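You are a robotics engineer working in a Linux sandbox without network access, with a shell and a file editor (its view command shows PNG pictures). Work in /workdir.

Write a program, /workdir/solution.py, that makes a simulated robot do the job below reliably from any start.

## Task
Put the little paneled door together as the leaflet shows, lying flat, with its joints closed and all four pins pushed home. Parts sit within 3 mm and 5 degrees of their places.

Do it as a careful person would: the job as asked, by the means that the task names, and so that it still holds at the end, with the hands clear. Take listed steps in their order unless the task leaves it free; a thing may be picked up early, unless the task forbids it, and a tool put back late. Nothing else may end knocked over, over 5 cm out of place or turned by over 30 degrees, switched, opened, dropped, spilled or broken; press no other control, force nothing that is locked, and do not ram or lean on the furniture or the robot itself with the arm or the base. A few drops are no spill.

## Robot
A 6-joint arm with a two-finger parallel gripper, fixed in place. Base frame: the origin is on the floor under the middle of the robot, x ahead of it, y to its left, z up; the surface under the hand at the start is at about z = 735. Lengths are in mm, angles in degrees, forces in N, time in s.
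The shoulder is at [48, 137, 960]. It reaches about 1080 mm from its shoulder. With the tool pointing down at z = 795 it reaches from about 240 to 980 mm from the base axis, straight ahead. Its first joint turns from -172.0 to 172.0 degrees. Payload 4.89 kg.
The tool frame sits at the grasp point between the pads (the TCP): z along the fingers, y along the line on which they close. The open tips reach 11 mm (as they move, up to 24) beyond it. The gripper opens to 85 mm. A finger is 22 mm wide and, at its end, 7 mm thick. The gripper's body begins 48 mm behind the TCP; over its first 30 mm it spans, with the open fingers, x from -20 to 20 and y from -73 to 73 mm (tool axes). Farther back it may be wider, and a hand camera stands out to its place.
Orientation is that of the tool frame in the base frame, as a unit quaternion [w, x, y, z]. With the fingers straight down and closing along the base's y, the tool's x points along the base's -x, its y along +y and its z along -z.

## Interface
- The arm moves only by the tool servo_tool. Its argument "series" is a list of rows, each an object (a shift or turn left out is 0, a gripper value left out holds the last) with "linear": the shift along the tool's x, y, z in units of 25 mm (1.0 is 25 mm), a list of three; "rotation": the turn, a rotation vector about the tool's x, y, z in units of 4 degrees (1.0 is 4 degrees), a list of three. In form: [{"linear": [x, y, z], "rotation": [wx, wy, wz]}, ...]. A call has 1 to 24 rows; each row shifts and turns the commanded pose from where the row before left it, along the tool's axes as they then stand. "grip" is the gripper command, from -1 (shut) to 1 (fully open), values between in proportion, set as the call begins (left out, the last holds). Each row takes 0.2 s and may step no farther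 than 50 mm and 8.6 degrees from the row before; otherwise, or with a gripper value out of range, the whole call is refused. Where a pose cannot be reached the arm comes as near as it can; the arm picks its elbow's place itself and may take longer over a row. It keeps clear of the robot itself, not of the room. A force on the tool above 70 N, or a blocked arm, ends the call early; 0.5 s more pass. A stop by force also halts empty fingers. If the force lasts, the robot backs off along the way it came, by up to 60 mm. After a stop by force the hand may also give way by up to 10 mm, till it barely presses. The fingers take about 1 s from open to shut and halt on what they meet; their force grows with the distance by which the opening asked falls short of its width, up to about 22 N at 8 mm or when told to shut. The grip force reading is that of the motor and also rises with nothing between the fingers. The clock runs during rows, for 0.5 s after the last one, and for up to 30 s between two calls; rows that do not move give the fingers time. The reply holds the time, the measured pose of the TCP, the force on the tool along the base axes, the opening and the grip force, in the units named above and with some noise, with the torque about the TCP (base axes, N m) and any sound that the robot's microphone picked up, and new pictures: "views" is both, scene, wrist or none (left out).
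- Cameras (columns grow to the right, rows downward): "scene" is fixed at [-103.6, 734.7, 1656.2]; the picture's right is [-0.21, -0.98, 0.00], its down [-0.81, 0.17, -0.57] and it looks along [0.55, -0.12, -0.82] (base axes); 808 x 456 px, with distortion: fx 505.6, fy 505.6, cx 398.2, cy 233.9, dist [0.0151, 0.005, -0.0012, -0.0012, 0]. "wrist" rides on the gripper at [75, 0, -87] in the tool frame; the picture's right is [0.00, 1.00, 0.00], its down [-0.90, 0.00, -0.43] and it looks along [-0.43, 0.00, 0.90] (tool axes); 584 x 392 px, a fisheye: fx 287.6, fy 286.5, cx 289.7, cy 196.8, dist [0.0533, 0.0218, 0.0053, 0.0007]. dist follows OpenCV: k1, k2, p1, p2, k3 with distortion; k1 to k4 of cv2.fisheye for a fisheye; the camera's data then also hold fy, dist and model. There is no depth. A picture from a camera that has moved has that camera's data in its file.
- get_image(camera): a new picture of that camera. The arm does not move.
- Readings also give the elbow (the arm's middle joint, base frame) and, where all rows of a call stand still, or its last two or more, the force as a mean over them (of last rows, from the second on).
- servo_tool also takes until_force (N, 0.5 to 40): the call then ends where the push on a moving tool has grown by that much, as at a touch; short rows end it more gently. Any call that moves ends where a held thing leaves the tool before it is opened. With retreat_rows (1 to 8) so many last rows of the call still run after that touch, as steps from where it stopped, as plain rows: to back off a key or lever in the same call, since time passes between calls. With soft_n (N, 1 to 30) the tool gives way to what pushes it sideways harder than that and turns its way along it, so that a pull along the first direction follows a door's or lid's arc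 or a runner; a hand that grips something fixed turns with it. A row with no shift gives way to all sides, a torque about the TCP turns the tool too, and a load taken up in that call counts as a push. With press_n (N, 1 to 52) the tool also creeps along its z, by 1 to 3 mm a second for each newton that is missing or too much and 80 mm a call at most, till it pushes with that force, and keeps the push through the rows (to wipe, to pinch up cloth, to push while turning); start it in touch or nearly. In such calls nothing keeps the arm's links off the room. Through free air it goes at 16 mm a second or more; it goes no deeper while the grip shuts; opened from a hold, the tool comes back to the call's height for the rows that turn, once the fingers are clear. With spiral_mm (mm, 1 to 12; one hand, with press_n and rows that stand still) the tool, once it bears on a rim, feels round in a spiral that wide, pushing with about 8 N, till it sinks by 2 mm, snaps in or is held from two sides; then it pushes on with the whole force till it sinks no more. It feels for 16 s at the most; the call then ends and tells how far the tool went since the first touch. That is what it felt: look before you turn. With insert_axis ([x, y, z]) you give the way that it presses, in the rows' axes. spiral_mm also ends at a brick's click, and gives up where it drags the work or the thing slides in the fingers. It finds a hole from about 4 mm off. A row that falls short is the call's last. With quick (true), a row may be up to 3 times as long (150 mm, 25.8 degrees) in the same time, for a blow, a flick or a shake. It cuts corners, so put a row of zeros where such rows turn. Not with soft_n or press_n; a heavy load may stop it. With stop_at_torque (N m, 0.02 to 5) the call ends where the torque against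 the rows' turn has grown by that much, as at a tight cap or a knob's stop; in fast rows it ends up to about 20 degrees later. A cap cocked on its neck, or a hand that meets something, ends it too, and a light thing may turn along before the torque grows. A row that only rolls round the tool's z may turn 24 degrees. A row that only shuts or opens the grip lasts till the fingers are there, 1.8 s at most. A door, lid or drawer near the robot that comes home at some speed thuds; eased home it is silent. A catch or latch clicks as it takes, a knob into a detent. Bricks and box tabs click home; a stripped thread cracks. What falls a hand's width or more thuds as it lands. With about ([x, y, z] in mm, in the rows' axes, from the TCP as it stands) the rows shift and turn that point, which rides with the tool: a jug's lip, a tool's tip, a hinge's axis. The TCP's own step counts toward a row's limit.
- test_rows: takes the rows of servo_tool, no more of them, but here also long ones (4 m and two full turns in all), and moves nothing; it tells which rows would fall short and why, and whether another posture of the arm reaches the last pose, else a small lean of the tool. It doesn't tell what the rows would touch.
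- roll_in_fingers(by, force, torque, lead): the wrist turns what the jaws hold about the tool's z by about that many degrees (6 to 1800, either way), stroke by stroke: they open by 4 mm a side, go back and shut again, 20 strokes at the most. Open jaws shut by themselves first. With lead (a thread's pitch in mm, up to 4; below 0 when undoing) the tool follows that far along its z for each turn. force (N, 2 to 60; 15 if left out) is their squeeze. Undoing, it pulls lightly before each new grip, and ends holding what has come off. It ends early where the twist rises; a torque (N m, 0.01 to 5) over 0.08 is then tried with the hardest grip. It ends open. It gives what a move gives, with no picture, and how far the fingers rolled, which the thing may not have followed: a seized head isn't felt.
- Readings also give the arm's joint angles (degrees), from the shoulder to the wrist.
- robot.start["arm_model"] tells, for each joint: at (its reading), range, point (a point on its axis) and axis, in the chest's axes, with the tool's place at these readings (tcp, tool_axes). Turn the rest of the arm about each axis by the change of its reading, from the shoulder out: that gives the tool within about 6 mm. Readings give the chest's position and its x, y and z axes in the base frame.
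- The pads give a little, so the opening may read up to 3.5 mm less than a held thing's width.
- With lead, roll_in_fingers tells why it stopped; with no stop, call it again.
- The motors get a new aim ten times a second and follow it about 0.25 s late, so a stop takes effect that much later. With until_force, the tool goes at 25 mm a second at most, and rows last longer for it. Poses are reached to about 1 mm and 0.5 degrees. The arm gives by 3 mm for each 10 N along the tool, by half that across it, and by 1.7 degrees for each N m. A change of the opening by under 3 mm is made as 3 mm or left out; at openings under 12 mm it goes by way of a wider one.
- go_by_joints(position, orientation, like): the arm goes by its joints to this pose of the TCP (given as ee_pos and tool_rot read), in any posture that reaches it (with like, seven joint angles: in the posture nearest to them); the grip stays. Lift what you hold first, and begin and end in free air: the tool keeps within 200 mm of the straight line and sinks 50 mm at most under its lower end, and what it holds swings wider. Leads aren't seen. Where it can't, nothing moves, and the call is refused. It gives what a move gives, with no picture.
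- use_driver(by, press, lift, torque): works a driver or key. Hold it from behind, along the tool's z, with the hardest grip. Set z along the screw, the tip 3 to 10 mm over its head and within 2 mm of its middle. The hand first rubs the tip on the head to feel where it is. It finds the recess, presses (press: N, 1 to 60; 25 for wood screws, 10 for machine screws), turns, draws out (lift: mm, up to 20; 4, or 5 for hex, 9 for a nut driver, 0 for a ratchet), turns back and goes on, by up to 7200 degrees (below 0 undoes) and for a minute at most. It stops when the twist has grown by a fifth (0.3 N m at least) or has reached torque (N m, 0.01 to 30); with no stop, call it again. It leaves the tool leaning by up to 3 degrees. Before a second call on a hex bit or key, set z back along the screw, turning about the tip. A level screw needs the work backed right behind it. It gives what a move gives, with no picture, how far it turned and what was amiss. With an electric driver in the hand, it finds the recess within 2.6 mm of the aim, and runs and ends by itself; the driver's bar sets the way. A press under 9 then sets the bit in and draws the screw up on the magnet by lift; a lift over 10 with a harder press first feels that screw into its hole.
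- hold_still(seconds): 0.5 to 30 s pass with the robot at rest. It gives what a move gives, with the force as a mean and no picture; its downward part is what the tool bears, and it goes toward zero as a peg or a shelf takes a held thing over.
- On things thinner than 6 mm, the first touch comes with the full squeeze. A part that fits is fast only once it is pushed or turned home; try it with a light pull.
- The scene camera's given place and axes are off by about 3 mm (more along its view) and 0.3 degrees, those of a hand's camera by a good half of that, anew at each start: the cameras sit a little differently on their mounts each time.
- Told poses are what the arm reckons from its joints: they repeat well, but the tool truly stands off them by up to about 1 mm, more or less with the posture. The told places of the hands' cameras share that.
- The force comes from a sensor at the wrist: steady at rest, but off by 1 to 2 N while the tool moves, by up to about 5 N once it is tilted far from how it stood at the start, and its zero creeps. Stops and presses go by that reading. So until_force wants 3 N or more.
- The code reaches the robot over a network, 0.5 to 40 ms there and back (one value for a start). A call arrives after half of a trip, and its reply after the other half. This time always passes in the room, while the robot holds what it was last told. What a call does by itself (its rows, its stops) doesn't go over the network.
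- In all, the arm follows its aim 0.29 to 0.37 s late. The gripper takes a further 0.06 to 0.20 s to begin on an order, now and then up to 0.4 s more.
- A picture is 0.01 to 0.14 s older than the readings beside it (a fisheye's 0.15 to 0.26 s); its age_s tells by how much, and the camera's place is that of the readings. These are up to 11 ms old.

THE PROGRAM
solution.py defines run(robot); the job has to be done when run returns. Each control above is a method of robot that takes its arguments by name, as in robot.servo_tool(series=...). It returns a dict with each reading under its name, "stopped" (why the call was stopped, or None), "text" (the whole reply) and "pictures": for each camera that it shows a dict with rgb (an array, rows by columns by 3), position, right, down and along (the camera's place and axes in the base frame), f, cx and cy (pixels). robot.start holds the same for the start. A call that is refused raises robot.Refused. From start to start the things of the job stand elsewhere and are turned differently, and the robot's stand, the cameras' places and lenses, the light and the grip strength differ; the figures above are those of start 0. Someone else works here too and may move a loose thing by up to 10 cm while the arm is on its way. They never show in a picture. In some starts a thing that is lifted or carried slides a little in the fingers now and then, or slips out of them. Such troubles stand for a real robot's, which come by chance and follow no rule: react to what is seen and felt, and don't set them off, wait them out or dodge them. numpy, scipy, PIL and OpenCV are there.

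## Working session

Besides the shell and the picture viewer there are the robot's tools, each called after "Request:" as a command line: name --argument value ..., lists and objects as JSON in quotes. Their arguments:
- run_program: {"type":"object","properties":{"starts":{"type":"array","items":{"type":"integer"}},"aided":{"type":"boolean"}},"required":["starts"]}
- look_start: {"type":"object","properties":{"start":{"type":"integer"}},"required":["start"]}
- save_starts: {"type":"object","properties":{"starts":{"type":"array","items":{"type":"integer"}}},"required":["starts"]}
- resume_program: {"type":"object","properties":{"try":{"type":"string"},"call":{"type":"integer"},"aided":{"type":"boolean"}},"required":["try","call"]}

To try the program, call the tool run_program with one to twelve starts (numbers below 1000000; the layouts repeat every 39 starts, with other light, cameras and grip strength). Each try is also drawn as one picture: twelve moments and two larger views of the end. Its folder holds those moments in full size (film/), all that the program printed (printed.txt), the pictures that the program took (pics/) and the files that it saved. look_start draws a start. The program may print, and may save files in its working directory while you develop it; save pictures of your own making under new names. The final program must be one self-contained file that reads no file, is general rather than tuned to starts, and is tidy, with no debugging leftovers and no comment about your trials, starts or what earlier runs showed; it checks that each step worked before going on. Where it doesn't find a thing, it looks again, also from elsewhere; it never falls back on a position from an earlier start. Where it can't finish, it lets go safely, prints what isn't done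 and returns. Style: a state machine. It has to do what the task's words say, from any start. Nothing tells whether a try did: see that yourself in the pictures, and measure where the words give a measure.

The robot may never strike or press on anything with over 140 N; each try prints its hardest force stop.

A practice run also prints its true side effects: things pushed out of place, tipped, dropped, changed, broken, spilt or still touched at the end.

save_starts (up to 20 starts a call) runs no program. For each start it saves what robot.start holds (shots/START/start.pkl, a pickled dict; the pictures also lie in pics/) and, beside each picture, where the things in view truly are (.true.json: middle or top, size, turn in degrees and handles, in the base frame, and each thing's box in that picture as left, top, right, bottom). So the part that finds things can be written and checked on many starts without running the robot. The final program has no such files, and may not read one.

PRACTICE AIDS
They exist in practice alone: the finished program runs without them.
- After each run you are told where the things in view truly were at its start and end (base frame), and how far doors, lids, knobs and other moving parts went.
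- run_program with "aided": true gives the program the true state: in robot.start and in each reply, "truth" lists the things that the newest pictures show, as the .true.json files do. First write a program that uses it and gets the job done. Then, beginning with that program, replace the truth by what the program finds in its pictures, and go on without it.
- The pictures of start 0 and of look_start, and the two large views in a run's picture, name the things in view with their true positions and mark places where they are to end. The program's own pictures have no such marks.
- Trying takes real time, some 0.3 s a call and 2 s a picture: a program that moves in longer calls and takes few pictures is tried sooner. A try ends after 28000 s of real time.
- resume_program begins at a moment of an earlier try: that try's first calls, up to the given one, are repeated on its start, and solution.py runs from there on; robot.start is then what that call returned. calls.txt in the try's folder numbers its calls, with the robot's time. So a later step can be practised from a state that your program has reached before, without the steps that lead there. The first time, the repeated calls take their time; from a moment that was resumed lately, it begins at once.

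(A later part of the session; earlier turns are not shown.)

```bash
cd /workdir; cat src/70*
```

```text
# ----------------------------------------------------------------------------------------------
# Handling
# ----------------------------------------------------------------------------------------------

TOUCH, SLIDE_FORCE, PLUG_FORCE = 5.0, 11.0, 12.0


def between_pads(held):
    """The pose of a pin in the tool's frame once the pads have brought it into the plane between them."""
    head, axis = held([0, 0, PIN_HEAD]) * [1, 0, 1], unit(held.axes[:, 2] * [1, 0, 1])
    return Pose(head - PIN_HEAD * axis, np.stack([np.cross([0, 1, 0], axis), [0, 1, 0], axis], 1))


class Worker:
    """Looks at, carries and pushes things, and checks each of these as it goes."""

    def __init__(self, robot):
        self.arm, self.bench = Arm(robot), Bench()
        self.planner = Planner(self.bench, self.arm.kinematics)
        self.grasp = None

    def go(self, *goals, **options):
        if not self.arm.move(*goals, **options):
            raise Setback(f"a move ended early ({self.arm.hindrance})")

    def travel(self, goal):
        """Goes over the things to a raised hand, with a load or else with open fingers."""
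        if self.grasp:
            self.go(*self.planner.route(self.arm.aim, goal, self.grasp), pace=25)
            self.check_hold()
        else:
            self.go(*self.planner.route(self.arm.aim, goal), opening=FULL_OPENING)

    def view(self):
        picture = self.arm.picture()
        return View(picture, self.arm.pose, self.arm.opening, self.bench.mount)

    def look(self, hand, *wanted):
        """Brings what is known up to date from a picture there; the wanted things must show in it."""
        self.travel(hand)
        if self.arm.opening < FULL_OPENING - 3:
            self.arm.grip(FULL_OPENING)
        view = self.view()
        gone = self.bench.update([view])
        gone += [thing for thing in wanted if not credible(thing.likeness, thing) and thing not in gone]
        if gone:
            self.bench.forget(*gone)
            raise Setback(f"the {gone[0].kind.name} is not where it was")
        return view

    def look_at(self, thing, hand=None):
        """Looks at a thing from that hand, or from another if there is none that looks down on it."""
        if hand is None or unit(hand(CAMERA_PLACE) - thing.middle)[2] < 0.65:
            hand = self.planner.vantage(thing.middle, lambda eye: unit(eye)[2] - norm(eye) / 150)
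        self.look(hand, thing)

    def check_hold(self):
        if not self.arm.holds(self.grasp.width):
            raise Setback(f"the {self.grasp.thing.kind.name} is not in the fingers")

    def approach(self, hand, opening):
        """Comes down from hovering along the fingers, feeling for the last of the way."""
        if norm(self.arm.aim.p - hand.backed(HOVER).p) > 12 or abs(wrap(self.arm.aim.turn - hand.turn)) > 8:
            self.travel(hand.backed(HOVER))
        self.go(hand.backed(45), opening=opening)
        self.go(hand, guard=TOUCH + 2, pace=12)

    def withdraw(self):
        self.go(self.arm.aim.backed(HOVER))

    def take(self, grasp):
        """Looks at a thing once more and closes the fingers on it; False if the plan no longer holds."""
        thing = grasp.thing
        self.look_at(thing, grasp.hand.backed(HOVER))
        hand = grasp.hand.carried(grasp.stance, thing.stance)
        if (abs(wrap(hand.turn - grasp.hand.turn)) > 25 or not self.planner.works_at(hand)
                or self.planner.judge(hand, grasp.opening, grasp.width, [thing])[1]):
            return False
        self.approach(hand, grasp.opening)
        self.arm.grip(0)
        grasp.hand, grasp.stance, grasp.held = hand, thing.stance, hand.inverse() * thing.pose
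        if grasp.rough:
            grasp.width = max(self.arm.opening, 7.5)
        elif thing.kind is PIN:
            grasp.held = between_pads(grasp.held)
        self.grasp, thing.slot, thing.socket = grasp, None, None
        self.check_hold()
        return True

    def lift(self):
        self.go(self.arm.aim.shifted(CARRY_HEIGHT * UP), pace=15)
        self.check_hold()

    def let_go(self):
        """Opens the fingers and draws them back; the thing is taken to stay as it was held."""
        grasp, self.grasp = self.grasp, None
        thing, pose = grasp.thing, self.arm.pose * grasp.held
        if thing.kind is PIN and pose.tilt > 15:
            thing.pose, thing.freedom = Pose([*pose.p[:2], grasp.target.pose.p[2]], pose.axes), LEANING
        else:
            thing.pose = flat(*pose.p[:2], BENCH_HEIGHT, pose.yaw)
            thing.freedom = STANDING if thing.kind is PIN else LEVEL
        self.arm.grip(grasp.opening)
        self.withdraw()

    def set_down(self, hand):
        """Lowers the load until the bench bears it."""
        self.travel(hand.shifted(CARRY_HEIGHT * UP))
        self.arm.move(hand.shifted(-2 * UP), guard=TOUCH, pace=8)
        self.check_hold()
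        if self.arm.pose.p[2] - hand.p[2] > (25 if self.grasp.thing.freedom is PERCHED else 12):
            raise Setback(f"something is under the {self.grasp.thing.kind.name}")

    def carry(self, grasp):
        """Moves a thing to the grasp's target on the bench; one that it tips over has to be found anew."""
        if self.take(grasp):
            self.lift()
            self.set_down(grasp.release)
            self.let_go()
            if grasp.thing.upended:
                self.bench.forget(grasp.thing)
            else:
                self.look_at(grasp.thing, self.arm.aim)

    def slide(self, grasp, slot):
        """Slides a part that lies before its slot into it, in the fingers."""
        part, bench = grasp.thing, self.bench
        if not self.take(grasp):
            return
        frame = bench.frame_of(slot)
        across, along = frame.axes[:, 0], frame.axes[:, 1]
        goal = grasp.hand.carried(part.pose, slot.nearest(frame, part, slot.push_length))
        beyond = 0.0 if slot.push_length else bench.overtravel()
        for aside in (0.0, 1.4, -1.4, 2.8, -2.8):
            short = (goal.p - self.arm.pose.p) @ along + 4 * (aside != 0)
            self.arm.move(goal.shifted(aside * across - short * along), guard=SLIDE_FORCE, pace=4)
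            self.arm.move(goal.shifted(aside * across + beyond * along), guard=SLIDE_FORCE, pace=6)
            self.check_hold()
            jammed = (goal.p - self.arm.pose.p) @ along > 9
            if not jammed:
                break
        self.let_go()
        self.look_at(part, self.arm.aim)
        if jammed:
            raise Setback(f"the {part.kind.name} does not slide in")

    def push(self, thing, hand, way, distance, opening):
        """Pushes a flat part with the fingertips, from the hand that just touches it."""
        start = hand.shifted(-8 * way)
        self.approach(start, opening)
        self.arm.move(hand.shifted(distance * way), guard=SLIDE_FORCE, pace=6)
        thing.pose = Pose(thing.pose.p + way * max(0.0, (self.arm.pose.p - hand.p) @ way), thing.pose.axes)
        self.go(self.arm.aim.shifted(-5 * way))
        self.withdraw()
        self.look_at(thing)

    def plug(self, grasp):
        """Puts a pin into the hole at the grasp's target, feeling for it along the line of sight."""
        if not self.take(grasp):
            return
        pin, (owner, index), yaw = grasp.thing, grasp.target.socket, grasp.release.turn
        self.lift()
        self.travel(setting(grasp.held, yaw, owner.mouth(index) + 36 * UP))
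        sight = self.measure_pin(owner)
        for attempt, aside in enumerate((0.0, 0.0, 1.6, -1.6, 3.2, -3.2, 4.8, -4.8)):
            mouth = owner.mouth(index) + aside * about_z(yaw)[:, 0]
            above = setting(grasp.held, yaw, mouth + 8 * UP)
            if attempt:
                self.go(self.arm.aim.at_height(above.p[2]))
            self.arm.settle(above)
            room = min(PIN_SHANK + 9.5, fingertip_height(above, grasp.width) - mouth[2])
            self.arm.move(self.arm.aim.shifted(-room * UP), guard=PLUG_FORCE, pace=4)
            self.check_hold()
            depth = mouth[2] - self.arm.pose(grasp.held.p)[2]
            if depth > 6:
                break
            if attempt == 0:
                steep = abs((self.arm.pose.axes @ sight)[2])
                grasp.held.p -= sight * depth * steep / (steep ** 2 + 0.1)
        else:
            raise Setback("the pin does not go into its hole")
        self.let_go()
        self.bench.seat(pin, (owner, index))
        self.look_at(pin, self.arm.aim)

    def measure_pin(self, owner):
        """Sees in one picture where the held pin's tip and its hole are.

        Gives the line of sight to the tip, in the tool's frame.
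        """
        grasp, view = self.grasp, self.view()
        pin, held = grasp.thing, grasp.held
        pin.pose, pin.freedom = self.arm.pose * held, PINCHED
        refine(pin, [view], self.bench.besides(pin), (10, 8, 6, 4, 3, 3), 2.5)
        seen = self.arm.pose.inverse() * pin.pose
        grasp.held = seen if (held.inverse() * seen).tilt > 7 else Pose(seen.p, held.axes)
        if not self.bench.follow(owner, [view]):
            raise Setback(f"the {owner.kind.name} is not where it was")
        return unit(seen.p - self.arm.pose.local(view.frame.p))

    def press(self, pin):
        """Pushes a pin down with the shut fingertips, and feels whether it is home."""
        owner, index = pin.socket
        top = owner.mouth(index) + (PIN_LENGTH - PIN_SHANK) * UP
        hand = self.planner.pressing(top)
        self.travel(hand.backed(HOVER))
        self.arm.grip(0)
        self.go(hand.shifted(22 * UP))
        for force in (12.0, 25.0, 40.0):
            self.arm.move(hand.shifted(-0.3 * force * UP - 3 * UP), guard=force, pace=4)
            proud = self.arm.pose.p[2] - hand.p[2]
            self.go(self.arm.aim.shifted((8 + 0.3 * force) * UP))
            if proud < 2.0:
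                break
        self.go(hand.shifted(22 * UP), hand.backed(HOVER))
        if proud < -3.5:
            self.bench.forget(pin)
            raise Setback("a pin is not in its hole")
        pin.pose.p[2] = top[2] - PIN_LENGTH + proud * (proud > 3.5)
        pin.slot = pin.socket if proud < 3.5 else None

    def put_back(self):
        """Puts a lifted part back where it lay flat, and anything else on free mat."""
        grasp, hand = self.grasp, self.grasp.hand
        if grasp.thing.freedom is not LEVEL:
            grasp.blockers = []
            if self.planner.aim(grasp, [spot for spot in self.planner.parking(grasp.thing) if not spot.socket], self.bench.things):
                hand = grasp.release
        self.go(self.arm.aim.at_height(max(self.arm.aim.p[2], grasp.hand.p[2] + CARRY_HEIGHT)))
        self.set_down(hand)

    def come_clear(self):
        """After a setback: puts down what is still held, lets go, and raises the hand."""
        grasp = self.grasp
        if grasp:
            if self.arm.holds(grasp.width) and self.arm.pose.p[2] > grasp.hand.p[2] + 3:
                    self.put_back()
            self.grasp = None
            self.bench.forget(grasp.thing)
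            self.arm.grip(grasp.opening)
        low = BENCH_HEIGHT + 110 - self.arm.aim.p[2]
        if low > 0:
            self.arm.move(self.arm.aim.backed(low / np.cos(np.radians(min(abs(self.arm.aim.lean), 45)))))
```

```bash
cd /workdir; cat src/80*
```

```text
# ----------------------------------------------------------------------------------------------
# The job
# ----------------------------------------------------------------------------------------------

# The camera's x, y and z over the door's home, and the hand's turn and lean.
SURVEY = [(0, -170, 380, 0, -15), (-240, -150, 300, 25, -10), (-200, -120, 280, -80, -20), (0, -60, 210, 0, -10),
          (0, -260, 250, 0, -10), (200, -120, 280, 80, -20), (240, -150, 300, -25, -10)]
WIDER_SURVEY = [(-330, -260, 240, 40, 0), (-330, -60, 260, 0, 25), (-60, -110, 330, 70, 10), (-90, -30, 300, -90, -10),
                (90, -30, 300, 90, -10), (310, 0, 280, 0, 10), (300, -270, 240, -40, 0)]


class State(enum.Enum):
    LOCATE = "finding the work place"
    SURVEY = "finding the parts"
    RECOVER = "laying a fallen part flat"
    HINGE_STILE = "laying the hinge stile against the batten"
    RAILS = "fitting the three rails"
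    HINGE_PINS = "pinning the hinge side"
    PANELS = "sliding in the two panels"
    KNOB_STILE = "fitting the knob stile"
    KNOB_PINS = "pinning the knob side"
    INSPECT = "checking the door"
    DONE = "done"


class Job:
    """The state machine.  Each handler does one action, or finds its step done, and names the next state."""

    PATIENCE, MAX_ACTIONS = 10, 400

    def __init__(self, robot):
        self.robot = robot
        self.worker = Worker(robot)
        self.arm, self.bench, self.planner = self.worker.arm, self.worker.bench, self.worker.planner
        self.inspected = False
        self.handlers = {
            State.LOCATE: self.locate,
            State.SURVEY: self.survey,
            State.RECOVER: self.recover,
            State.HINGE_STILE: lambda: self.fit_parts([HINGE_SLOT], State.RAILS),
            State.RAILS: lambda: self.fit_parts(RAIL_SLOTS, State.HINGE_PINS),
            State.HINGE_PINS: lambda: self.fit_pins(HINGE_STILE, State.PANELS),
            State.PANELS: lambda: self.fit_parts(PANEL_SLOTS, State.KNOB_STILE),
            State.KNOB_STILE: lambda: self.fit_parts([KNOB_SLOT], State.KNOB_PINS),
            State.KNOB_PINS: lambda: self.fit_pins(KNOB_STILE, State.INSPECT),
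            State.INSPECT: self.inspect,
        }

    def run(self):
        """Runs until the door is done, or until PATIENCE setbacks have come with no progress between them."""
        state, setbacks, least_left = State.LOCATE, 0, np.inf
        for _ in range(self.MAX_ACTIONS):
            try:
                state = self.handlers[state]()
            except Exception as trouble:  # whatever went wrong, the hand must come clear
                print(f"While {state.value}: {trouble}.")
                with contextlib.suppress(self.robot.Refused):
                    self.worker.come_clear()
                self.inspected, setbacks = False, setbacks + 1
                if setbacks == self.PATIENCE:
                    break
                state = State.SURVEY if self.bench.home else State.LOCATE
            if len(self.undone()) < least_left:
                setbacks, least_left = 0, len(self.undone())
            if state is State.DONE:
                print("The door is put together.")
                return
        print("Not done:", ", ".join(self.undone()))

    def undone(self):
        parts = [slot.kind.name for slot in [HINGE_SLOT] + SLOTS if not self.bench.part_in(slot)]
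        return parts + ["pin"] * (STOCK[PIN] - sum(pin.slot is not None for pin in self.bench.all(PIN)))

    def camera_at(self, frame, x, y, z, turn, lean):
        """The hand that has its camera there, or as near to there as the arm reaches."""
        place, base = frame([x, y, z]), self.arm.kinematics.base
        outward = unit((place - base) * [1, 1, 0])
        hands = [Hand(place, frame.yaw + 90 + turn + twist, lean).placing(CAMERA_PLACE, place + shift * outward)
                 for twist in (0, 30, -30) for shift in sorted(range(-300, 301, 10), key=abs)]
        return next((hand for hand in hands if self.arm.kinematics.reaches(hand) and (
            self.bench.leaflet is None or min(self.planner.gaps([hand], FULL_OPENING).values()) > 10)), None)

    def locate(self):
        """Finds the job's green mat with the scene camera, and the batten on it from high above."""
        bench, base = self.bench, self.arm.kinematics.base
        scene = View(self.robot.get_image(camera="scene")["pictures"]["scene"])
        room = Chart(flat(0, 0, BENCH_HEIGHT), (-1200, 1400), (-1300, 1300), 10.0)
        green = cv2.GaussianBlur(room.layers([scene], ["mat"], 0.0)["mat"], (0, 0), 15)
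        middle = room.points[green > 0.6 * green.max()].mean(0)
        frame = flat(*middle, self.arm.kinematics.bearing(middle) - 90)
        bench.chart, views = Chart(frame, (-450, 450), (-400, 400), 2.0), []
        for x, y in ((0, -40), (-140, 20), (140, 20), (0, -200), (0, 140)):
            hand = self.camera_at(frame, x, y, 410, 0, -15)
            if hand:
                self.worker.go(hand, opening=FULL_OPENING)
                views.append(self.worker.view())
                bench.search(views, LIKELY, [HINGE_STILE, BATTEN])
            if bench.all(BATTEN):
                bench.adopt(base)
                bench.leaflet = Thing(LEAFLET, bench.home * flat(0, 60))
                return State.SURVEY
        raise Setback("the batten is not to be seen")

    def survey(self):
        """Finds every part, from further places if need be, and settles what is in doubt."""
        bench, views = self.bench, []
        for places, least in ((SURVEY, LIKELY), (WIDER_SURVEY, UNLIKELY)):
            for hand in filter(None, (self.camera_at(bench.home, *place) for place in places)):
                self.worker.travel(hand)
                views.append(self.worker.view())
            if bench.mount is None:
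                self.measure_camera(views)
            bench.update(views)
            bench.forget(*bench.doubtful())
            bench.search(views, PLAIN)
            for kind in STOCK:
                self.find(kind, views, least)
            bench.map_room(views)
            if bench.fallen():
                return State.RECOVER
            if not bench.missing() and not bench.doubtful():
                break
        if set(bench.missing()) - {PIN}:
            raise Setback(f"the {bench.missing()[0].name} is not to be seen")
        for rail in bench.all(END_RAIL):
            self.examine_groove(rail)
        return State.HINGE_STILE

    def measure_camera(self, views):
        """Measures how the camera sits on the hand from the flat parts, which all the pictures share."""
        bench = self.bench
        bench.search(views, LIKELY)
        bench.mount = calibrate(bench.things, views)
        bench.adopt(self.arm.kinematics.base)
        bench.find_leaflet(views)
        bench.things = bench.all(BATTEN)
        self.arm.centre_on_pads(np.clip(np.median([pad_offset(view) for view in views]), -1.5, 1.5))

    def find(self, kind, views, least):
        """Follows up the guesses at missing things of a kind; all but a plainly upright pin get a close look."""
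        bench = self.bench
        for score, thing in bench.guesses(kind, views, least) if kind in bench.missing() else ():
            plain = score > PLAIN and thing.pose.tilt < 15 and thing.freedom in (STANDING, SOCKETED)
            if bench.has_room_for(thing):
                with contextlib.suppress(NoVantage):
                    score, thing = (score, thing) if plain else self.examine(thing)
                    if credible(score, thing):
                        bench.admit(score, thing)

    def examine(self, thing):
        """Fits a thing anew in close pictures from three sides; gives its likeness and the thing."""
        middle, views, eyes = thing.middle, [], []
        for _ in range(3):
            hand = self.planner.vantage(middle, lambda eye: min([1.0] + [norm(unit(eye) - other) for other in eyes])
                                        - norm(eye) / 400)
            self.worker.travel(hand)
            views.append(self.worker.view())
            eyes.append(unit(hand(CAMERA_PLACE) - middle))
        return self.bench.fit_pin(middle, views) if thing.kind is PIN else self.bench.fit_part(thing.kind, thing.pose, views)

    def recover(self):
        """Takes a part that has come to rest on other things, or on its edge, one action further."""
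        if not self.bench.fallen():
            return State.SURVEY
        part = max(self.bench.fallen(), key=lambda thing: thing.middle[2])
        self.park(part, [thing for thing in self.bench.besides(part) if thing.distance(part.bulk).min() < 4])
        return State.RECOVER

    def examine_groove(self, rail):
        """Looks at an end rail from the side until it is clear which side has the groove."""
        for side in (1, -1, 1):
            if rail.groove_evidence > 0.9 or rail.slot:
                return
            outward = side * rail.pose.axes[:, 1]
            self.worker.look(self.planner.vantage(rail.middle + 21 * outward,
                                                  lambda eye: 200 * (eye @ outward) / (eye @ eye)), rail)

    def fit_parts(self, slots, following):
        """Takes the flat parts of one of the leaflet's steps one action further."""
        bench = self.bench
        choices = [(slot, part, bench.in_lane(slot, part), slot.lined_up(bench.frame_of(slot), part))
                   for slot in slots if not bench.part_in(slot) for part in bench.all(slot.kind) if part.slot is None]
        choices = [choice for choice in choices if choice[3] or not bench.joined(choice[1])]
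        if not choices:
            return following
        slot, part, in_way, lined_up = min(choices, key=lambda choice: (
            not choice[3], len(choice[2]), norm(bench.home.local(choice[1].pose.p) - choice[0].pose.p)))
        if in_way:
            self.park(in_way[0])
        elif lined_up:
            self.advance(part, slot)
        else:
            self.bring(part, [Target(pose) for pose in slot.poses(bench.frame_of(slot), slot.run_up)])
        return State.HINGE_STILE

    def advance(self, part, slot):
        """Moves a part that lies before its slot further in: in the fingers where they have room."""
        frame, grasp = self.bench.frame_of(slot), None
        if slot.error(frame, part)[1] > slot.push_length + 6:
            grasp = self.planner.transfer(part, [Target(slot.nearest(frame, part, slot.push_length))])
        if grasp is None:
            self.push_home(part, slot)
        elif grasp.blockers:
            self.park(grasp.blockers[0], (part,))
        else:
            self.worker.slide(grasp, slot)

    def push_home(self, part, slot):
        """Pushes a part the rest of the way into its slot with the fingertips."""
        bench, frame = self.bench, self.bench.frame_of(slot)
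        short, way = slot.error(frame, part)[1], frame.axes[:, 1]
        opening = min(FULL_OPENING, 2 * slot.half_width - 40)
        hand, in_way = self.planner.shove(part, way, short, opening)
        if not hand:
            raise Setback(f"the {part.kind.name} cannot be reached to push it in")
        if in_way:
            return self.park(in_way[0], (part,))
        self.worker.push(part, hand, way, short + (0.3 if part.kind is PANEL else bench.overtravel()), opening)
        frame = bench.frame_of(slot)
        if slot.error(frame, part)[1] > short - 1 and part.slot is None:
            if not slot.seats(frame, part, slack=1.5):
                raise Setback(f"the {part.kind.name} does not go further in")
            part.slot = slot

    def fit_pins(self, kind, following):
        """Takes the pins of one stile one action further."""
        bench = self.bench
        for index, rail_slot in enumerate(PINNED_SLOTS):
            hole = Target.hole(bench.one(kind), index)
            pin = bench.pin_in(hole.socket)
            if pin is None and not bench.loose_pins():
                raise Setback("a pin is not to be seen")
            if pin is None:
                self.bring(min(bench.loose_pins(), key=lambda pin: norm(pin.pose.p - hole.pose.p)), [hole])
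                return State.HINGE_STILE
            if pin.slot is None:
                self.worker.press(pin)
                if pin.slot is None:
                    joint = KNOB_SLOT if kind is KNOB_STILE else rail_slot
                    self.push_home(bench.part_in(joint), joint)
                    raise Setback("a pin does not go home")
                return State.HINGE_STILE
        return following

    def bring(self, thing, targets, fixed=(), parking=False):
        """Moves a thing to one of the targets, or does the first thing that this calls for."""
        grasp = self.planner.transfer(thing, targets, fixed)
        if grasp is None and thing.kind is not PIN and not self.planner.grasps(thing, fixed):
            self.rake(thing, fixed)
        elif grasp is None and not parking:
            self.park(thing, fixed)
        elif grasp is None:
            raise Setback(f"there is no way to move the {thing.kind.name}")
        elif grasp.blockers:
            self.park(grasp.blockers[0], (thing, *fixed))
        elif grasp.target.socket:
            self.worker.plug(grasp)
        else:
            self.worker.carry(grasp)

    def park(self, thing, fixed=()):
        """Gets a thing out of the way; a pin that cannot be stood up from where it is gets a better place to lie."""
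        targets = self.planner.parking(thing)
        if thing.kind is PIN and not self.planner.transfer(thing, targets, fixed):
            targets = self.planner.layings(thing)
        self.bring(thing, targets, fixed, parking=True)

    def rake(self, thing, fixed):
        """Draws a flat part that lies beyond the reach of a grasp nearer with the fingertips."""
        inward = unit((self.arm.kinematics.base - thing.pose.p) * [1, 1, 0])
        ways = [sign * thing.pose.axes[:, axis] for axis in (0, 1) for sign in (1, -1)]
        for way, distance in itertools.product(sorted(ways, key=lambda way: -way @ inward)[:2], (70, 45, 20)):
            swept = np.vstack([thing.bulk + along * way for along in np.linspace(8, distance + 8, 8)])
            in_way = [other for other in self.bench.obstacles(thing) if other.distance(swept).min() < 2]
            hand, beside = self.planner.shove(thing, way, distance, 36)
            in_way += beside
            if hand and set(self.bench.loose()).difference(fixed).issuperset(in_way):
                return self.park(in_way[0], (thing, *fixed)) if in_way else self.worker.push(thing, hand, way, distance, 36)
        raise Setback(f"the {thing.kind.name} is out of reach")

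    def inspect(self):
        """Looks the finished door over from above, which also leaves the hand clear of it."""
        if self.inspected:
            return State.DONE
        for place in ((0, -90, 250, 0, -10), (0, -200, 300, 0, -10)):
            self.worker.look(self.camera_at(self.bench.home, *place))
        self.inspected = True
        return State.HINGE_STILE


def run(robot):
    Job(robot).run()
```

```bash
cd /workdir; cat src/30* src/40* src/45*
```

```text
# ----------------------------------------------------------------------------------------------
# Pictures
# ----------------------------------------------------------------------------------------------

MAT_COLOUR = np.array([150.0, 170.0, 140.0], np.float32)


def ramp(values, low, high):
    return np.clip((values - low) / (high - low), 0.0, 1.0)


def gripper_solids(opening):
    """Convex pieces that cover what the wrist camera sees of the gripper."""
    half, tip = opening / 2, tip_reach(opening)
    finger = [box(11, (half, half + 7.5), (tip - 38, tip)),
              box(9, (half + 3, half + 13.5), (tip - 45, tip - 3)),
              box(14, (half, half + 28), (tip - 58, tip - 40)),
              np.vstack([box(18, (half - 2, half + 31), (tip - 60, tip - 50)), box(20, (8, 52), (-80, -70))])]
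    return [box(30, 47, (-90, -60))] + finger + [piece * [1, -1, 1] for piece in finger]


def mat_colour(rgb):
    """The colour of the green mat in a picture, which sets its white balance and exposure."""
    colours = cv2.resize(rgb, None, fx=0.2, fy=0.2, interpolation=cv2.INTER_AREA).reshape(-1, 3)
    colours = colours[colours.min(1) > 40]
    green = colours[:, 1] / np.sqrt(colours[:, 0] * colours[:, 2]) - 0.6 * abs(np.log(colours[:, 0] / colours[:, 2]))
    tint = unit(np.median(colours[green >= np.percentile(green, 94)], 0))
    return np.percentile(colours[norm(unit(colours) - tint) < 0.04], 65, axis=0)


def unclipped(rgb):
    """Restores the red of over-exposed wood from its green and blue."""
    red, green, blue = cv2.split(rgb)
    return cv2.merge([red + ramp(red, 244, 252) * np.maximum(1.8 * green - 0.8 * blue - red, 0), green, blue])


class View:
    """A picture with its camera, split into layers that tell the materials apart."""

    def __init__(self, picture, tool=None, opening=None, mount=None):
        axes = np.array([picture[name] for name in ("right", "down", "along")], float).T
        self.told = Pose(picture["position"], Rotation.from_matrix(axes).as_matrix())
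        self.focal = np.array([picture["f"], picture["fy"]], float)
        self.centre = np.array([picture["cx"], picture["cy"]], float)
        self.distortion = np.array(picture["dist"], float)
        self.fisheye = picture["model"] == "fisheye"
        self.tool, self.opening = tool, opening
        rgb = np.asarray(picture["rgb"], np.float32)
        self.layers = self.split(unclipped(rgb) * (MAT_COLOUR / mat_colour(rgb)).astype(np.float32))
        self.correct(mount)

    def correct(self, mount):
        """Applies the camera's place on its mount, if that is known; slack is the error left, in mm."""
        self.frame, self.slack = (self.told, 3.0) if mount is None else (self.told.nudged(mount), 0.6)
        self.clear = np.pad(np.ones(np.subtract(self.layers["warm"].shape, 6), np.float32), 3)
        if self.tool is not None:
            for solid in gripper_solids(self.opening):
                self.paint(self.clear, self.tool(solid), 0.0, rim=7 if mount is None else 3)

    @staticmethod
    def split(rgb):
        """The first five layers are for edges; the others run from 0 to 1."""
        red, green, blue = cv2.split(cv2.GaussianBlur(rgb, (0, 0), 0.7))
        warm = red - green + 0.3 * (red - blue)
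        light = 0.6 * red + 0.4 * green
        dim = red - 1.8 * green
        saturation = (red - blue) / (red + 1)
        hue = (green - blue) / (np.maximum(red - blue, 0) + 8)
        wood = ramp(warm, -5, 30) * ramp(light, 110, 170)
        pale = ramp(light, 150, 205) * ramp(saturation, 0.38, 0.26)
        return {
            "warm": warm, "light": light, "dim": dim, "black": -light, "blue": blue,
            "dark": ramp(light, 175, 115),
            "wood": wood, "pale": pale, "any wood": np.maximum(wood, pale),
            "white": ramp(light, 165, 230) * ramp(saturation, 0.30, 0.17),
            "walnut": ramp(dim, -125, -90) * ramp(red - green, 2, 14) * ramp(hue, 0.62, 0.45),
            "brass": ramp(blue / (green + 1), 0.58, 0.42) * ramp(green, 80, 110),
            "mat": ramp((green - np.maximum(red, blue)) / (green + 1), 0.02, 0.07),
            "foreign": np.maximum(ramp(warm, 25, 45), ramp(light, 60, 40)),
        }

    def looks_down_on(self, point):
        """Whether the camera is near and steep enough to show the details of a level face there."""
        sight = self.frame.p - point
        return sight @ sight < 620 * sight[2] and sight[2] > 0.45 * norm(sight)

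    def project(self, points):
        x, y, z = np.moveaxis(self.frame.local(points), -1, 0)
        k = self.distortion
        if self.fisheye:
            radius = np.hypot(x, y) + 1e-9
            angle = np.minimum(np.arctan2(radius, z), 1.6)
            scale = angle * np.polyval([k[3], k[2], k[1], k[0], 1.0], angle ** 2) / radius
            a, b = x * scale, y * scale
        else:
            a, b = x / np.maximum(z, 1.0), y / np.maximum(z, 1.0)
            r2 = np.minimum(a * a + b * b, 2.0)
            scale = np.polyval([k[4], k[1], k[0], 1.0], r2)
            a, b = (a * scale + 2 * k[2] * a * b + k[3] * (r2 + 2 * a * a),
                    b * scale + 2 * k[3] * a * b + k[2] * (r2 + 2 * b * b))
        return np.stack([a, b], -1) * self.focal + self.centre

    def outline(self, solid, pitch):
        """Points along the silhouette of a convex solid, each with the direction of its edge.

        They run so that the solid lies to the right of the direction in the picture.
        """
        local = self.frame.local(solid)
        plane = local[:, :2] / np.maximum(local[:, 2:], 5.0)
        corners = solid[cv2.convexHull(plane.astype(np.float32), returnPoints=False)[:, 0]]
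        edges = np.roll(corners, -1, 0) - corners
        counts = np.maximum(np.rint(norm(edges) / pitch).astype(int), 1)
        edge = np.repeat(np.arange(len(edges)), counts)
        along = (np.arange(len(edge)) - (np.cumsum(counts) - counts)[edge] + 0.5) / counts[edge]
        return corners[edge] + along[:, None] * edges[edge], unit(edges)[edge]

    def paint(self, canvas, solid, value, rim=0):
        """Fills a convex solid's silhouette, grown by rim pixels."""
        if self.frame.local(solid)[:, 2].max() < 5:
            return
        points, _ = self.outline(solid, 2.0)
        polygon = [np.rint(16 * self.project(points)).astype(np.int32)]
        cv2.fillPoly(canvas, polygon, value, shift=4)
        if rim:
            cv2.polylines(canvas, polygon, True, value, thickness=2 * rim, shift=4)

    @staticmethod
    def read(image, pixels):
        """An image's values at the pixels; zero outside it."""
        count = pixels.size // 2
        rows = np.zeros((count // 512 + 1, 512, 2), np.float32)
        rows.reshape(-1, 2)[:count] = pixels.reshape(-1, 2)
        return cv2.remap(image, rows, None, cv2.INTER_LINEAR).ravel()[:count].reshape(pixels.shape[:-1])

    def sample(self, layer, points):
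        """A layer's values at points of the room, and which of them the gripper leaves in view."""
        pixels = self.project(points)
        return self.read(self.layers[layer], pixels), self.read(self.clear, pixels) > 0.99

    def edges(self, layer, points, ways, span):
        """Looks within span pixels across an outline for the steepest fall of a layer.

        Gives the outward normals in the picture, the offsets of the falls along them, their
        strengths, and which of the points are in view.
        """
        pixels = self.project(points)
        tangents = unit(self.project(points + 0.3 * ways) - pixels)
        normals = np.stack([tangents[:, 1], -tangents[:, 0]], 1)
        steps = np.arange(-span - 1.5, span + 1.6, 0.5)
        across = pixels[:, None] + steps[:, None] * normals[:, None]
        profile = sum(self.read(self.layers[layer], across + shift * tangents[:, None]) for shift in (-1, 0, 1)) / 3
        fall = profile[:, :-4] - profile[:, 4:]
        peaks = (fall[:, 1:-1] >= fall[:, :-2]) & (fall[:, 1:-1] > fall[:, 2:])
        best = np.argmax(peaks * fall[:, 1:-1] * (1 - 0.4 * (steps[3:-3] / span) ** 2), 1)
        row = np.arange(len(best))
        before, peak, after = (fall[row, best + i] for i in range(3))
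        offsets = steps[3:-3][best] + 0.25 * (after - before) / np.maximum(2 * peak - before - after, 1e-3)
        seen = self.read(self.clear, across[:, [1, len(steps) // 2, -2]]).min(1) > 0.99
        return normals, offsets, peak * peaks[row, best], seen

    def gradient(self, points, normals):
        """How many pixels the points move along the normals for each mm along the room's axes."""
        moved = self.project(points[:, None] + 0.1 * np.eye(3)) - self.project(points)[:, None]
        return np.einsum("nij,nj->ni", moved, normals) / 0.1


# ----------------------------------------------------------------------------------------------
# The things on the bench
# ----------------------------------------------------------------------------------------------

THICKNESS = 22.0
HOLE_RADIUS = 4.0
PIN_SHANK, PIN_LENGTH = 20.0, 33.0
PIN_HEAD = (PIN_SHANK + PIN_LENGTH) / 2
LEVEL, STANDING, SOCKETED, UPRIGHT = [0, 1, 5], [0, 1], [2], [0, 1, 2]
LEANING, PINCHED, PERCHED = [0, 1, 2, 3, 4], [0, 1, 2, 4], [0, 1, 2, 3, 4, 5]


class Thing:
    """A thing of some kind at a pose.

    freedom lists the steps of Pose.nudged that a fit may take.  slot is its place in the door,
    once it has been seen to sit there.  socket is the (thing, index) of the hole that a pin is in.
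    """

    def __init__(self, kind, pose, freedom=LEVEL):
        self.kind, self.pose, self.freedom = kind, pose, freedom
        self.groove_evidence = 0.0
        self.slot = self.socket = None
        self.likeness = None

    def distance(self, points):
        local = self.pose.local(points)
        return np.min([solid.distance(local) for solid in self.kind.bodies], 0)

    def entry(self, eye, points, solids=None):
        eye, points = self.pose.local(eye), self.pose.local(points)
        return np.min([solid.entry(eye, points) for solid in solids or self.kind.bodies], 0)

    def mouth(self, index):
        return self.pose(self.kind.holes[index])

    @property
    def stance(self):
        """A level frame at its middle that turns with it."""
        if self.kind is not PIN:
            return flat(*self.middle, self.pose.yaw)
        return flat(*self.middle, heading(self.pose.axes[:, 2]) if self.freedom is LEANING else 0.0)

    @property
    def upended(self):
        return self.kind is not self.kind.part

    @property
    def bulk(self):
        return self.pose(self.kind.bulk)

    @property
    def middle(self):
        return self.pose([0, 0, PIN_HEAD if self.kind is PIN else THICKNESS / 2])


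class Kind:
    """The shape and look of a sort of thing.

    Its frame lies on the bench under its middle, with x along its length.  edge names the layer
    in which its outline shows.  marks are (layer, points) pairs that must all be seen on it; the
    first is its main face.  rims are (layer, points, ways) that run round dark spots on its top.
    It is the same again when turned by symmetry.  part is the kind that it counts as.
    """

    def __init__(self, name, solids, edge, marks, holes=(), fittings=(), rims=(), symmetry=360, part=None):
        self.name, self.solids, self.edge, self.symmetry, self.part = name, solids, edge, symmetry, part or self
        self.bodies = list(solids) + list(fittings)
        self.holes = np.array(holes, float).reshape(-1, 3)
        self.marks, self.rims = list(marks), list(rims)
        for hole in self.holes:
            rim = ring(*hole, HOLE_RADIUS, 12)
            self.rims.append(("light", rim, unit(np.cross(UP, rim - hole))))
        if len(holes):
            self.marks.append(("dark", np.vstack([ring(*hole, 1.5, 4) for hole in self.holes])))
        corners = np.vstack([solid.points for solid in self.bodies])
        self.size = corners.max(0)
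        inner = lattice(*self.size[:2], (0, self.size[2]), self.size[0] / 12 + 3)
        self.bulk = np.vstack([corners, inner[Thing(self, flat(0, 0)).distance(inner) < 0.1]])


def face(x, y, z, pitch=10):
    return lattice(x, y, (z, z), pitch)


def both_ends(points):
    return np.vstack([points, points * [-1, 1, 1]])


def hinge_leaf(x):
    """The front and side edges of a brass hinge leaf."""
    edges = [((x - 14, x + 14), (3.8, 3.8), [1, 0, 0]), ((x + 16,) * 2, (6, 15), [0, 1, 0]), ((x - 16,) * 2, (6, 15), [0, -1, 0])]
    return [("blue", face(x, y, THICKNESS + 0.5, 3), np.array([way], float)) for x, y, way in edges]


def stile(name, mark, **features):
    """The groove of a stile is on its -y side."""
    return Kind(name, [Solid(box(110, 20, (0, THICKNESS)))], "warm",
                [("wood", both_ends(face((22, 78), (-15, -3), THICKNESS))), mark],
                holes=[(90, -5, THICKNESS), (-90, -5, THICKNESS)], **features)


def rail(name, drilled):
    """The one groove of a drilled rail is on its +y side."""
    tenon = np.vstack([box((45, 71), 13, (7.5, 14.5)), box((74, 74), 10, (9.5, 12.5))])
    marks = [("wood", face(38, 14, THICKNESS)), ("wood", both_ends(face((68, 68), 7, 14.5, 4)))]
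    if not drilled:
        marks.append(("wood", both_ends(ring(60, 0, 14.5, 1.5, 4))))
    return Kind(name, [Solid(box(45, 20, (0, THICKNESS))), Solid(tenon), Solid(-tenon * [1, 1, -1])], "warm",
                marks, holes=[(60, 0, 14.5), (-60, 0, 14.5)] * drilled, symmetry=360 if drilled else 180)


def upended(part):
    """A flat part that stands on its edge, with its back towards +y."""
    turn = Pose([0, THICKNESS / 2, 20], rotation([90, 0, 0]))
    solids, fittings = ([Solid(turn(solid.points)) for solid in group] for group in (part.solids, part.bodies[len(part.solids):]))
    lips = face(part.solids[0].points[:, 0].max() - 7, 7.5, 40, 15)
    knob = [("walnut", turn(ring(0, 0, 39, 3, 8)))] * len(fittings)
    return Kind(f"upended {part.name}", solids, "warm", [("wood", lips)] + knob, fittings=fittings,
                symmetry=360 if fittings else 180, part=part)


BATTEN = Kind("batten", [Solid(box(129, 12.7, (0, 14)))], "warm",
              [("wood", face(118, (3, 8), 14))], symmetry=180)
HINGE_STILE = stile("hinge stile", ("brass", both_ends(face((40, 60), (9, 15), 23, 5))),
                    rims=hinge_leaf(50) + hinge_leaf(-50))
KNOB_STILE = stile("knob stile", ("walnut", ring(0, 0, 43, 5, 8)),
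                   fittings=[Solid(turned((THICKNESS, 11), (43, 11)))])
END_RAIL = rail("end rail", True)
MIDDLE_RAIL = rail("middle rail", False)
PANEL = Kind("panel", [Solid(box(49.8, 30, (8.8, 13.2))), Solid(box(43, 23, (0, THICKNESS)))], "light",
             [("pale", face(37, 17, THICKNESS))], symmetry=180)
HOLDER = Kind("pin holder", [Solid(box(38, 38, (0, 30)))], "warm",
              [("any wood", np.vstack([face(32, 5, 30), face(5, 32, 30)]))],
              holes=box(22, 22, (30, 30))[::2], symmetry=90)
PIN = Kind("pin", [Solid(turned((PIN_SHANK, 7), (PIN_LENGTH - 1.3, 7), (PIN_LENGTH, 5.7))),
                   Solid(turned((0, 2.3), (3, 3.7), (PIN_SHANK, 3.7)))],
           "dim", [("walnut", np.vstack([ring(0, 0, PIN_HEAD, 4.5, 8), turned((PIN_HEAD, 0))[:1]]))])
LEAFLET = Kind("leaflet", [Solid(box(210, (0, 193), (0, 0)), box(210, (95, 98), (265, 265)))], "light",
               [("white", lattice(200, (1.5, 1.5), (4.5, 4.5), 15))])
UPENDED = {part: upended(part) for part in (END_RAIL, MIDDLE_RAIL, KNOB_STILE)}
STOCK = {HINGE_STILE: 1, BATTEN: 1, KNOB_STILE: 1, HOLDER: 1, END_RAIL: 2, MIDDLE_RAIL: 1, PANEL: 2, PIN: 4}


def first_hit(view, points, things):
    """Where the lines of sight through the points first meet one of the things (1 is at the point)."""
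    eye, hits = view.frame.p, np.full(len(points), np.inf)
    ways = unit(points - eye)
    for thing in things:
        if len(points) and norm(np.cross(thing.middle - eye, ways)).min() < norm(thing.kind.size):
            hits = np.minimum(hits, thing.entry(eye, points))
    return hits


def outline_fit(view, thing, others, span):
    """Compares a thing's outline and rims with a picture.

    Gives, for the outline points in view: the points, their offsets in pixels to the edges found,
    whether an edge was found, and View.gradient there.
    """
    kind, eye, found = thing.kind, view.frame.p, []
    distance = norm(thing.middle - eye)
    if view.frame.local(thing.middle)[2] < 0.35 * distance:
        return None
    pixel = distance / view.focal[0]
    curves = [(kind.edge, *view.outline(thing.pose(solid.points), max(3.5 * pixel, 2.0)), False) for solid in kind.solids]
    curves += [(layer, thing.pose(points), ways @ thing.pose.axes.T, True) for layer, points, ways in kind.rims]
    for layer, points, ways, is_rim in curves:
        reach = min(span, 0.8 * HOLE_RADIUS / pixel) if is_rim else span
        normals, offsets, strengths, seen = view.edges(layer, points, ways, max(reach, 2.0))
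        gradient = view.gradient(points, normals)
        for gap in (1.5,) if is_rim else (1.5, 4.0):
            beside = points + gap * gradient / (gradient ** 2).sum(1)[:, None]
            in_front = 1 - 4.0 / distance
            seen &= first_hit(view, beside, others) > (in_front if is_rim or kind is PIN else 1e9)
            seen &= thing.entry(eye, beside) > (in_front if is_rim else 1e9)
        found.append((points[seen], offsets[seen], strengths[seen] > 12, gradient[seen]))
    return [np.concatenate(column) for column in zip(*found)]


def motion_terms(points, gradient, frame):
    """The change of the offsets for each unit of a step of the frame that carries the points."""
    turning = np.radians(np.cross(points - frame.p, gradient))
    return np.hstack([gradient @ frame.axes, turning @ frame.axes])


def trust(offsets, found, span):
    return found / (1 + (offsets / max(0.6, 0.3 * span)) ** 2) ** 2


def refine(thing, views, others, spans, doubt):
    """Moves a thing until its outline lies on the edges in the pictures.

    doubt is how far, in mm, its ends may be from where they are thought to be.
    """
    free = thing.freedom
    stiffness = (np.repeat([1.0, np.radians(thing.kind.size.max())], 3)[free] / doubt) ** 2
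    moved = np.zeros(6)
    for span in spans:
        normal, pull = np.diag(stiffness), -stiffness * moved[free]
        for view in views:
            fit = outline_fit(view, thing, others, span)
            if fit:
                points, offsets, found, gradient = fit
                terms = motion_terms(points, gradient, thing.pose)[:, free]
                weighted = terms.T * trust(offsets, found, span)
                normal, pull = normal + weighted @ terms, pull + weighted @ offsets
        step = np.zeros(6)
        step[free] = np.linalg.solve(normal, pull)
        thing.pose, moved = thing.pose.nudged(step), moved + step


def mark_scores(thing, views, others):
    """For each of a thing's marks: the mean of its layer there, and how much of it is in view."""
    scores = []
    for layer, points in thing.kind.marks:
        points, total, count = thing.pose(points), 0.0, 0
        for view in views:
            values, seen = view.sample(layer, points)
            seen &= first_hit(view, points, others) > 0.995
            if thing.kind is not PIN:
                seen &= thing.entry(view.frame.p, points, thing.kind.solids) > 0.98
            total, count = total + values[seen].sum(), count + seen.sum()
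        scores.append((total / max(count, 1), count / len(points)))
    return scores


def outline_score(thing, views, others):
    """The share of a thing's outline that lies on edges; a few stray points count for little."""
    close = [np.ones(10)]
    for view in views:
        fit = outline_fit(view, thing, others, 2.5 + round(view.slack))
        if fit:
            _, offsets, found, gradient = fit
            close.append(found & (abs(offsets) < 0.9 + view.slack * norm(gradient)))
    return np.concatenate(close).mean()


def likeness(thing, views, others):
    """How well the pictures bear a thing out, from 0 to 1, or None if they show too little of it."""
    marks = mark_scores(thing, views, others)
    if marks[0][1] < 0.5:
        return None
    return min([outline_score(thing, views, others)] + [1.4 * value for value, share in marks if share > 0.3])


def calibrate(things, views, spans=(8, 6, 4, 2.5, 2.5)):
    """Fits the things and the wrist camera's place on its mount together; gives the mount's step.

    Each picture may also be off by a little of its own, as the arm is in each posture.
    """
    sizes = np.cumsum([0, 6] + [3] * len(views) + [len(thing.freedom) for thing in things])
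    blocks = [np.arange(a, b) for a, b in zip(sizes, sizes[1:])]
    cameras = sizes[len(views) + 1]
    doubts = np.r_[2.0, 2.0, 2.0, 0.2, 0.2, 0.2, np.full(3 * len(views), 0.3), np.full(sizes[-1] - cameras, 5.0)]
    state = np.zeros(sizes[-1])
    for span in spans:
        normal, pull = np.diag(doubts ** -2), -state / doubts ** 2
        for view, own in zip(views, blocks[1:]):
            view.frame = view.told.nudged(state[:6])
            view.frame.p += state[own]
            for thing, block in zip(things, blocks[1 + len(views):]):
                fit = outline_fit(view, thing, [other for other in things if other is not thing], span)
                if fit:
                    points, offsets, found, gradient = fit
                    terms = np.hstack([-motion_terms(points, gradient, view.frame), -gradient,
                                       motion_terms(points, gradient, thing.pose)[:, thing.freedom]])
                    weighted = terms.T * trust(offsets, found, span) * (1.0 if thing.kind.edge == "warm" else 0.1)
                    index = np.r_[blocks[0], own, block]
                    normal[np.ix_(index, index)] += weighted @ terms
                    pull[index] += weighted @ offsets
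        change = np.linalg.solve(normal, pull)
        state[:cameras] += change[:cameras]
        for thing, block in zip(things, blocks[1 + len(views):]):
            step = np.zeros(6)
            step[thing.freedom] = change[block]
            thing.pose = thing.pose.nudged(step)
    for view in views:
        view.correct(state[:6])
    return state[:6]


def groove_evidence(rail, views, others):
    """Above zero if an end rail shows the dark band of a groove on its +y side and none on the other."""
    evidence = 0.0
    for view, side in itertools.product(views, (1, -1)):
        lip, groove = (rail.pose(lattice(36, (20 * side,) * 2, (z, z), 3)) for z in (5.5, 12))
        (bright, seen), (dark, _) = view.sample("light", lip), view.sample("light", groove)
        seen &= (first_hit(view, lip, others) > 0.99) & (bright > 10)
        facing = rail.pose.local(view.frame.p) * [1, side, 1] - [0, 20, 0]
        if view.slack < 1 and facing[1] > 0 and seen.sum() > 8:
            pixels = norm(view.project(groove) - view.project(lip)).mean() * facing[1] / norm(facing[:2])
            darkening = 1 - dark[seen].mean() / bright[seen].mean()
            evidence += side * ramp(pixels, 1.5, 4.0) * np.clip(darkening / 0.08, -1, 1)
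    return evidence


def pad_offset(view):
    """Where a picture shows the middle between the open pads, along the tool's y."""
    offsets = []
    for side in (1, -1):
        points = view.tool(lattice(8, (side * view.opening / 2,) * 2, (tip_reach(view.opening),) * 2, 2))
        ways = np.tile(side * view.tool.axes[:, 0], (len(points), 1))
        normals, found, _, _ = view.edges("black", points, ways, 8)
        offsets.append(np.median(found / (view.gradient(points, normals) @ view.tool.axes[:, 1])))
    return np.mean(offsets)


# ----------------------------------------------------------------------------------------------
# The door
# ----------------------------------------------------------------------------------------------

class Slot:
    """The place of a flat part in the door; the part slides into it along the door's y.

    It is laid down run_up short of its place, slid in the fingers, and pushed with the fingertips
    over the last push_length.  lane is the half width that the part and the fingers need.
    """

    def __init__(self, kind, x, y, yaw, run_up, push_length, lane, play=1.0, side_play=2.4):
        self.kind, self.pose = kind, flat(x, y, 0, yaw)
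        self.run_up, self.push_length, self.play, self.side_play = run_up, push_length, play, side_play
        self.half_width, depth, _ = abs(self.pose.axes @ kind.size)
        self.lane = Solid(box((x - lane, x + lane), (y - run_up - depth - 10, y + depth), (-5, 60)))

    def poses(self, door, short=0.0):
        """The poses that the part may have when it is still short of its place by that much."""
        return [door * flat(0, -short) * self.pose * flat(0, 0, 0, turn) for turn in range(0, 360, self.kind.symmetry)]

    def error(self, door, thing):
        """How far a part is beside its place, short of it, and turned."""
        beside, ahead, _ = door.local(thing.pose.p) - self.pose.p
        return beside, -ahead, wrap(thing.pose.yaw - door.yaw - self.pose.yaw, self.kind.symmetry)

    def nearest(self, door, thing, short):
        """That one of poses() which a part reaches with the least turning."""
        return min(self.poses(door, short), key=lambda pose: abs(wrap(pose.yaw - thing.pose.yaw)))

    def suits(self, thing):
        return thing.kind is self.kind and thing.freedom is LEVEL

    def lined_up(self, door, thing):
        beside, short, turn = self.error(door, thing)
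        return self.suits(thing) and abs(beside) < self.side_play + 6 and -5 < short < self.run_up + 12 and abs(turn) < 6

    def seats(self, door, thing, slack=0.0):
        beside, short, turn = self.error(door, thing)
        skew = abs(np.radians(turn)) * self.kind.size[0] * (self.kind.size[0] > 100)
        return (self.suits(thing) and abs(beside) < self.side_play + slack and abs(turn) < 3 + slack
                and -3.0 - slack < short + skew < self.play + slack)


BATTEN_PLACE = flat(0, 32.7)
HINGE_SLOT = Slot(HINGE_STILE, 0, 0, 0, run_up=30, push_length=45, lane=120, play=3.0, side_play=12.0)
RAIL_SLOTS = [Slot(kind, x, -65, yaw, run_up=40, push_length=0, lane=46)
              for kind, x, yaw in ((MIDDLE_RAIL, 0, 90), (END_RAIL, -90, -90), (END_RAIL, 90, 90))]
PANEL_SLOTS = [Slot(PANEL, x, -65, 90, run_up=132, push_length=76, lane=57, play=1.6, side_play=4.0) for x in (-45, 45)]
KNOB_SLOT = Slot(KNOB_STILE, 0, -130, 180, run_up=43, push_length=0, lane=120, play=1.2)
SLOTS = RAIL_SLOTS + PANEL_SLOTS + [KNOB_SLOT]
PINNED_SLOTS = RAIL_SLOTS[:0:-1]  # in the order of the hinge stile's holes
```

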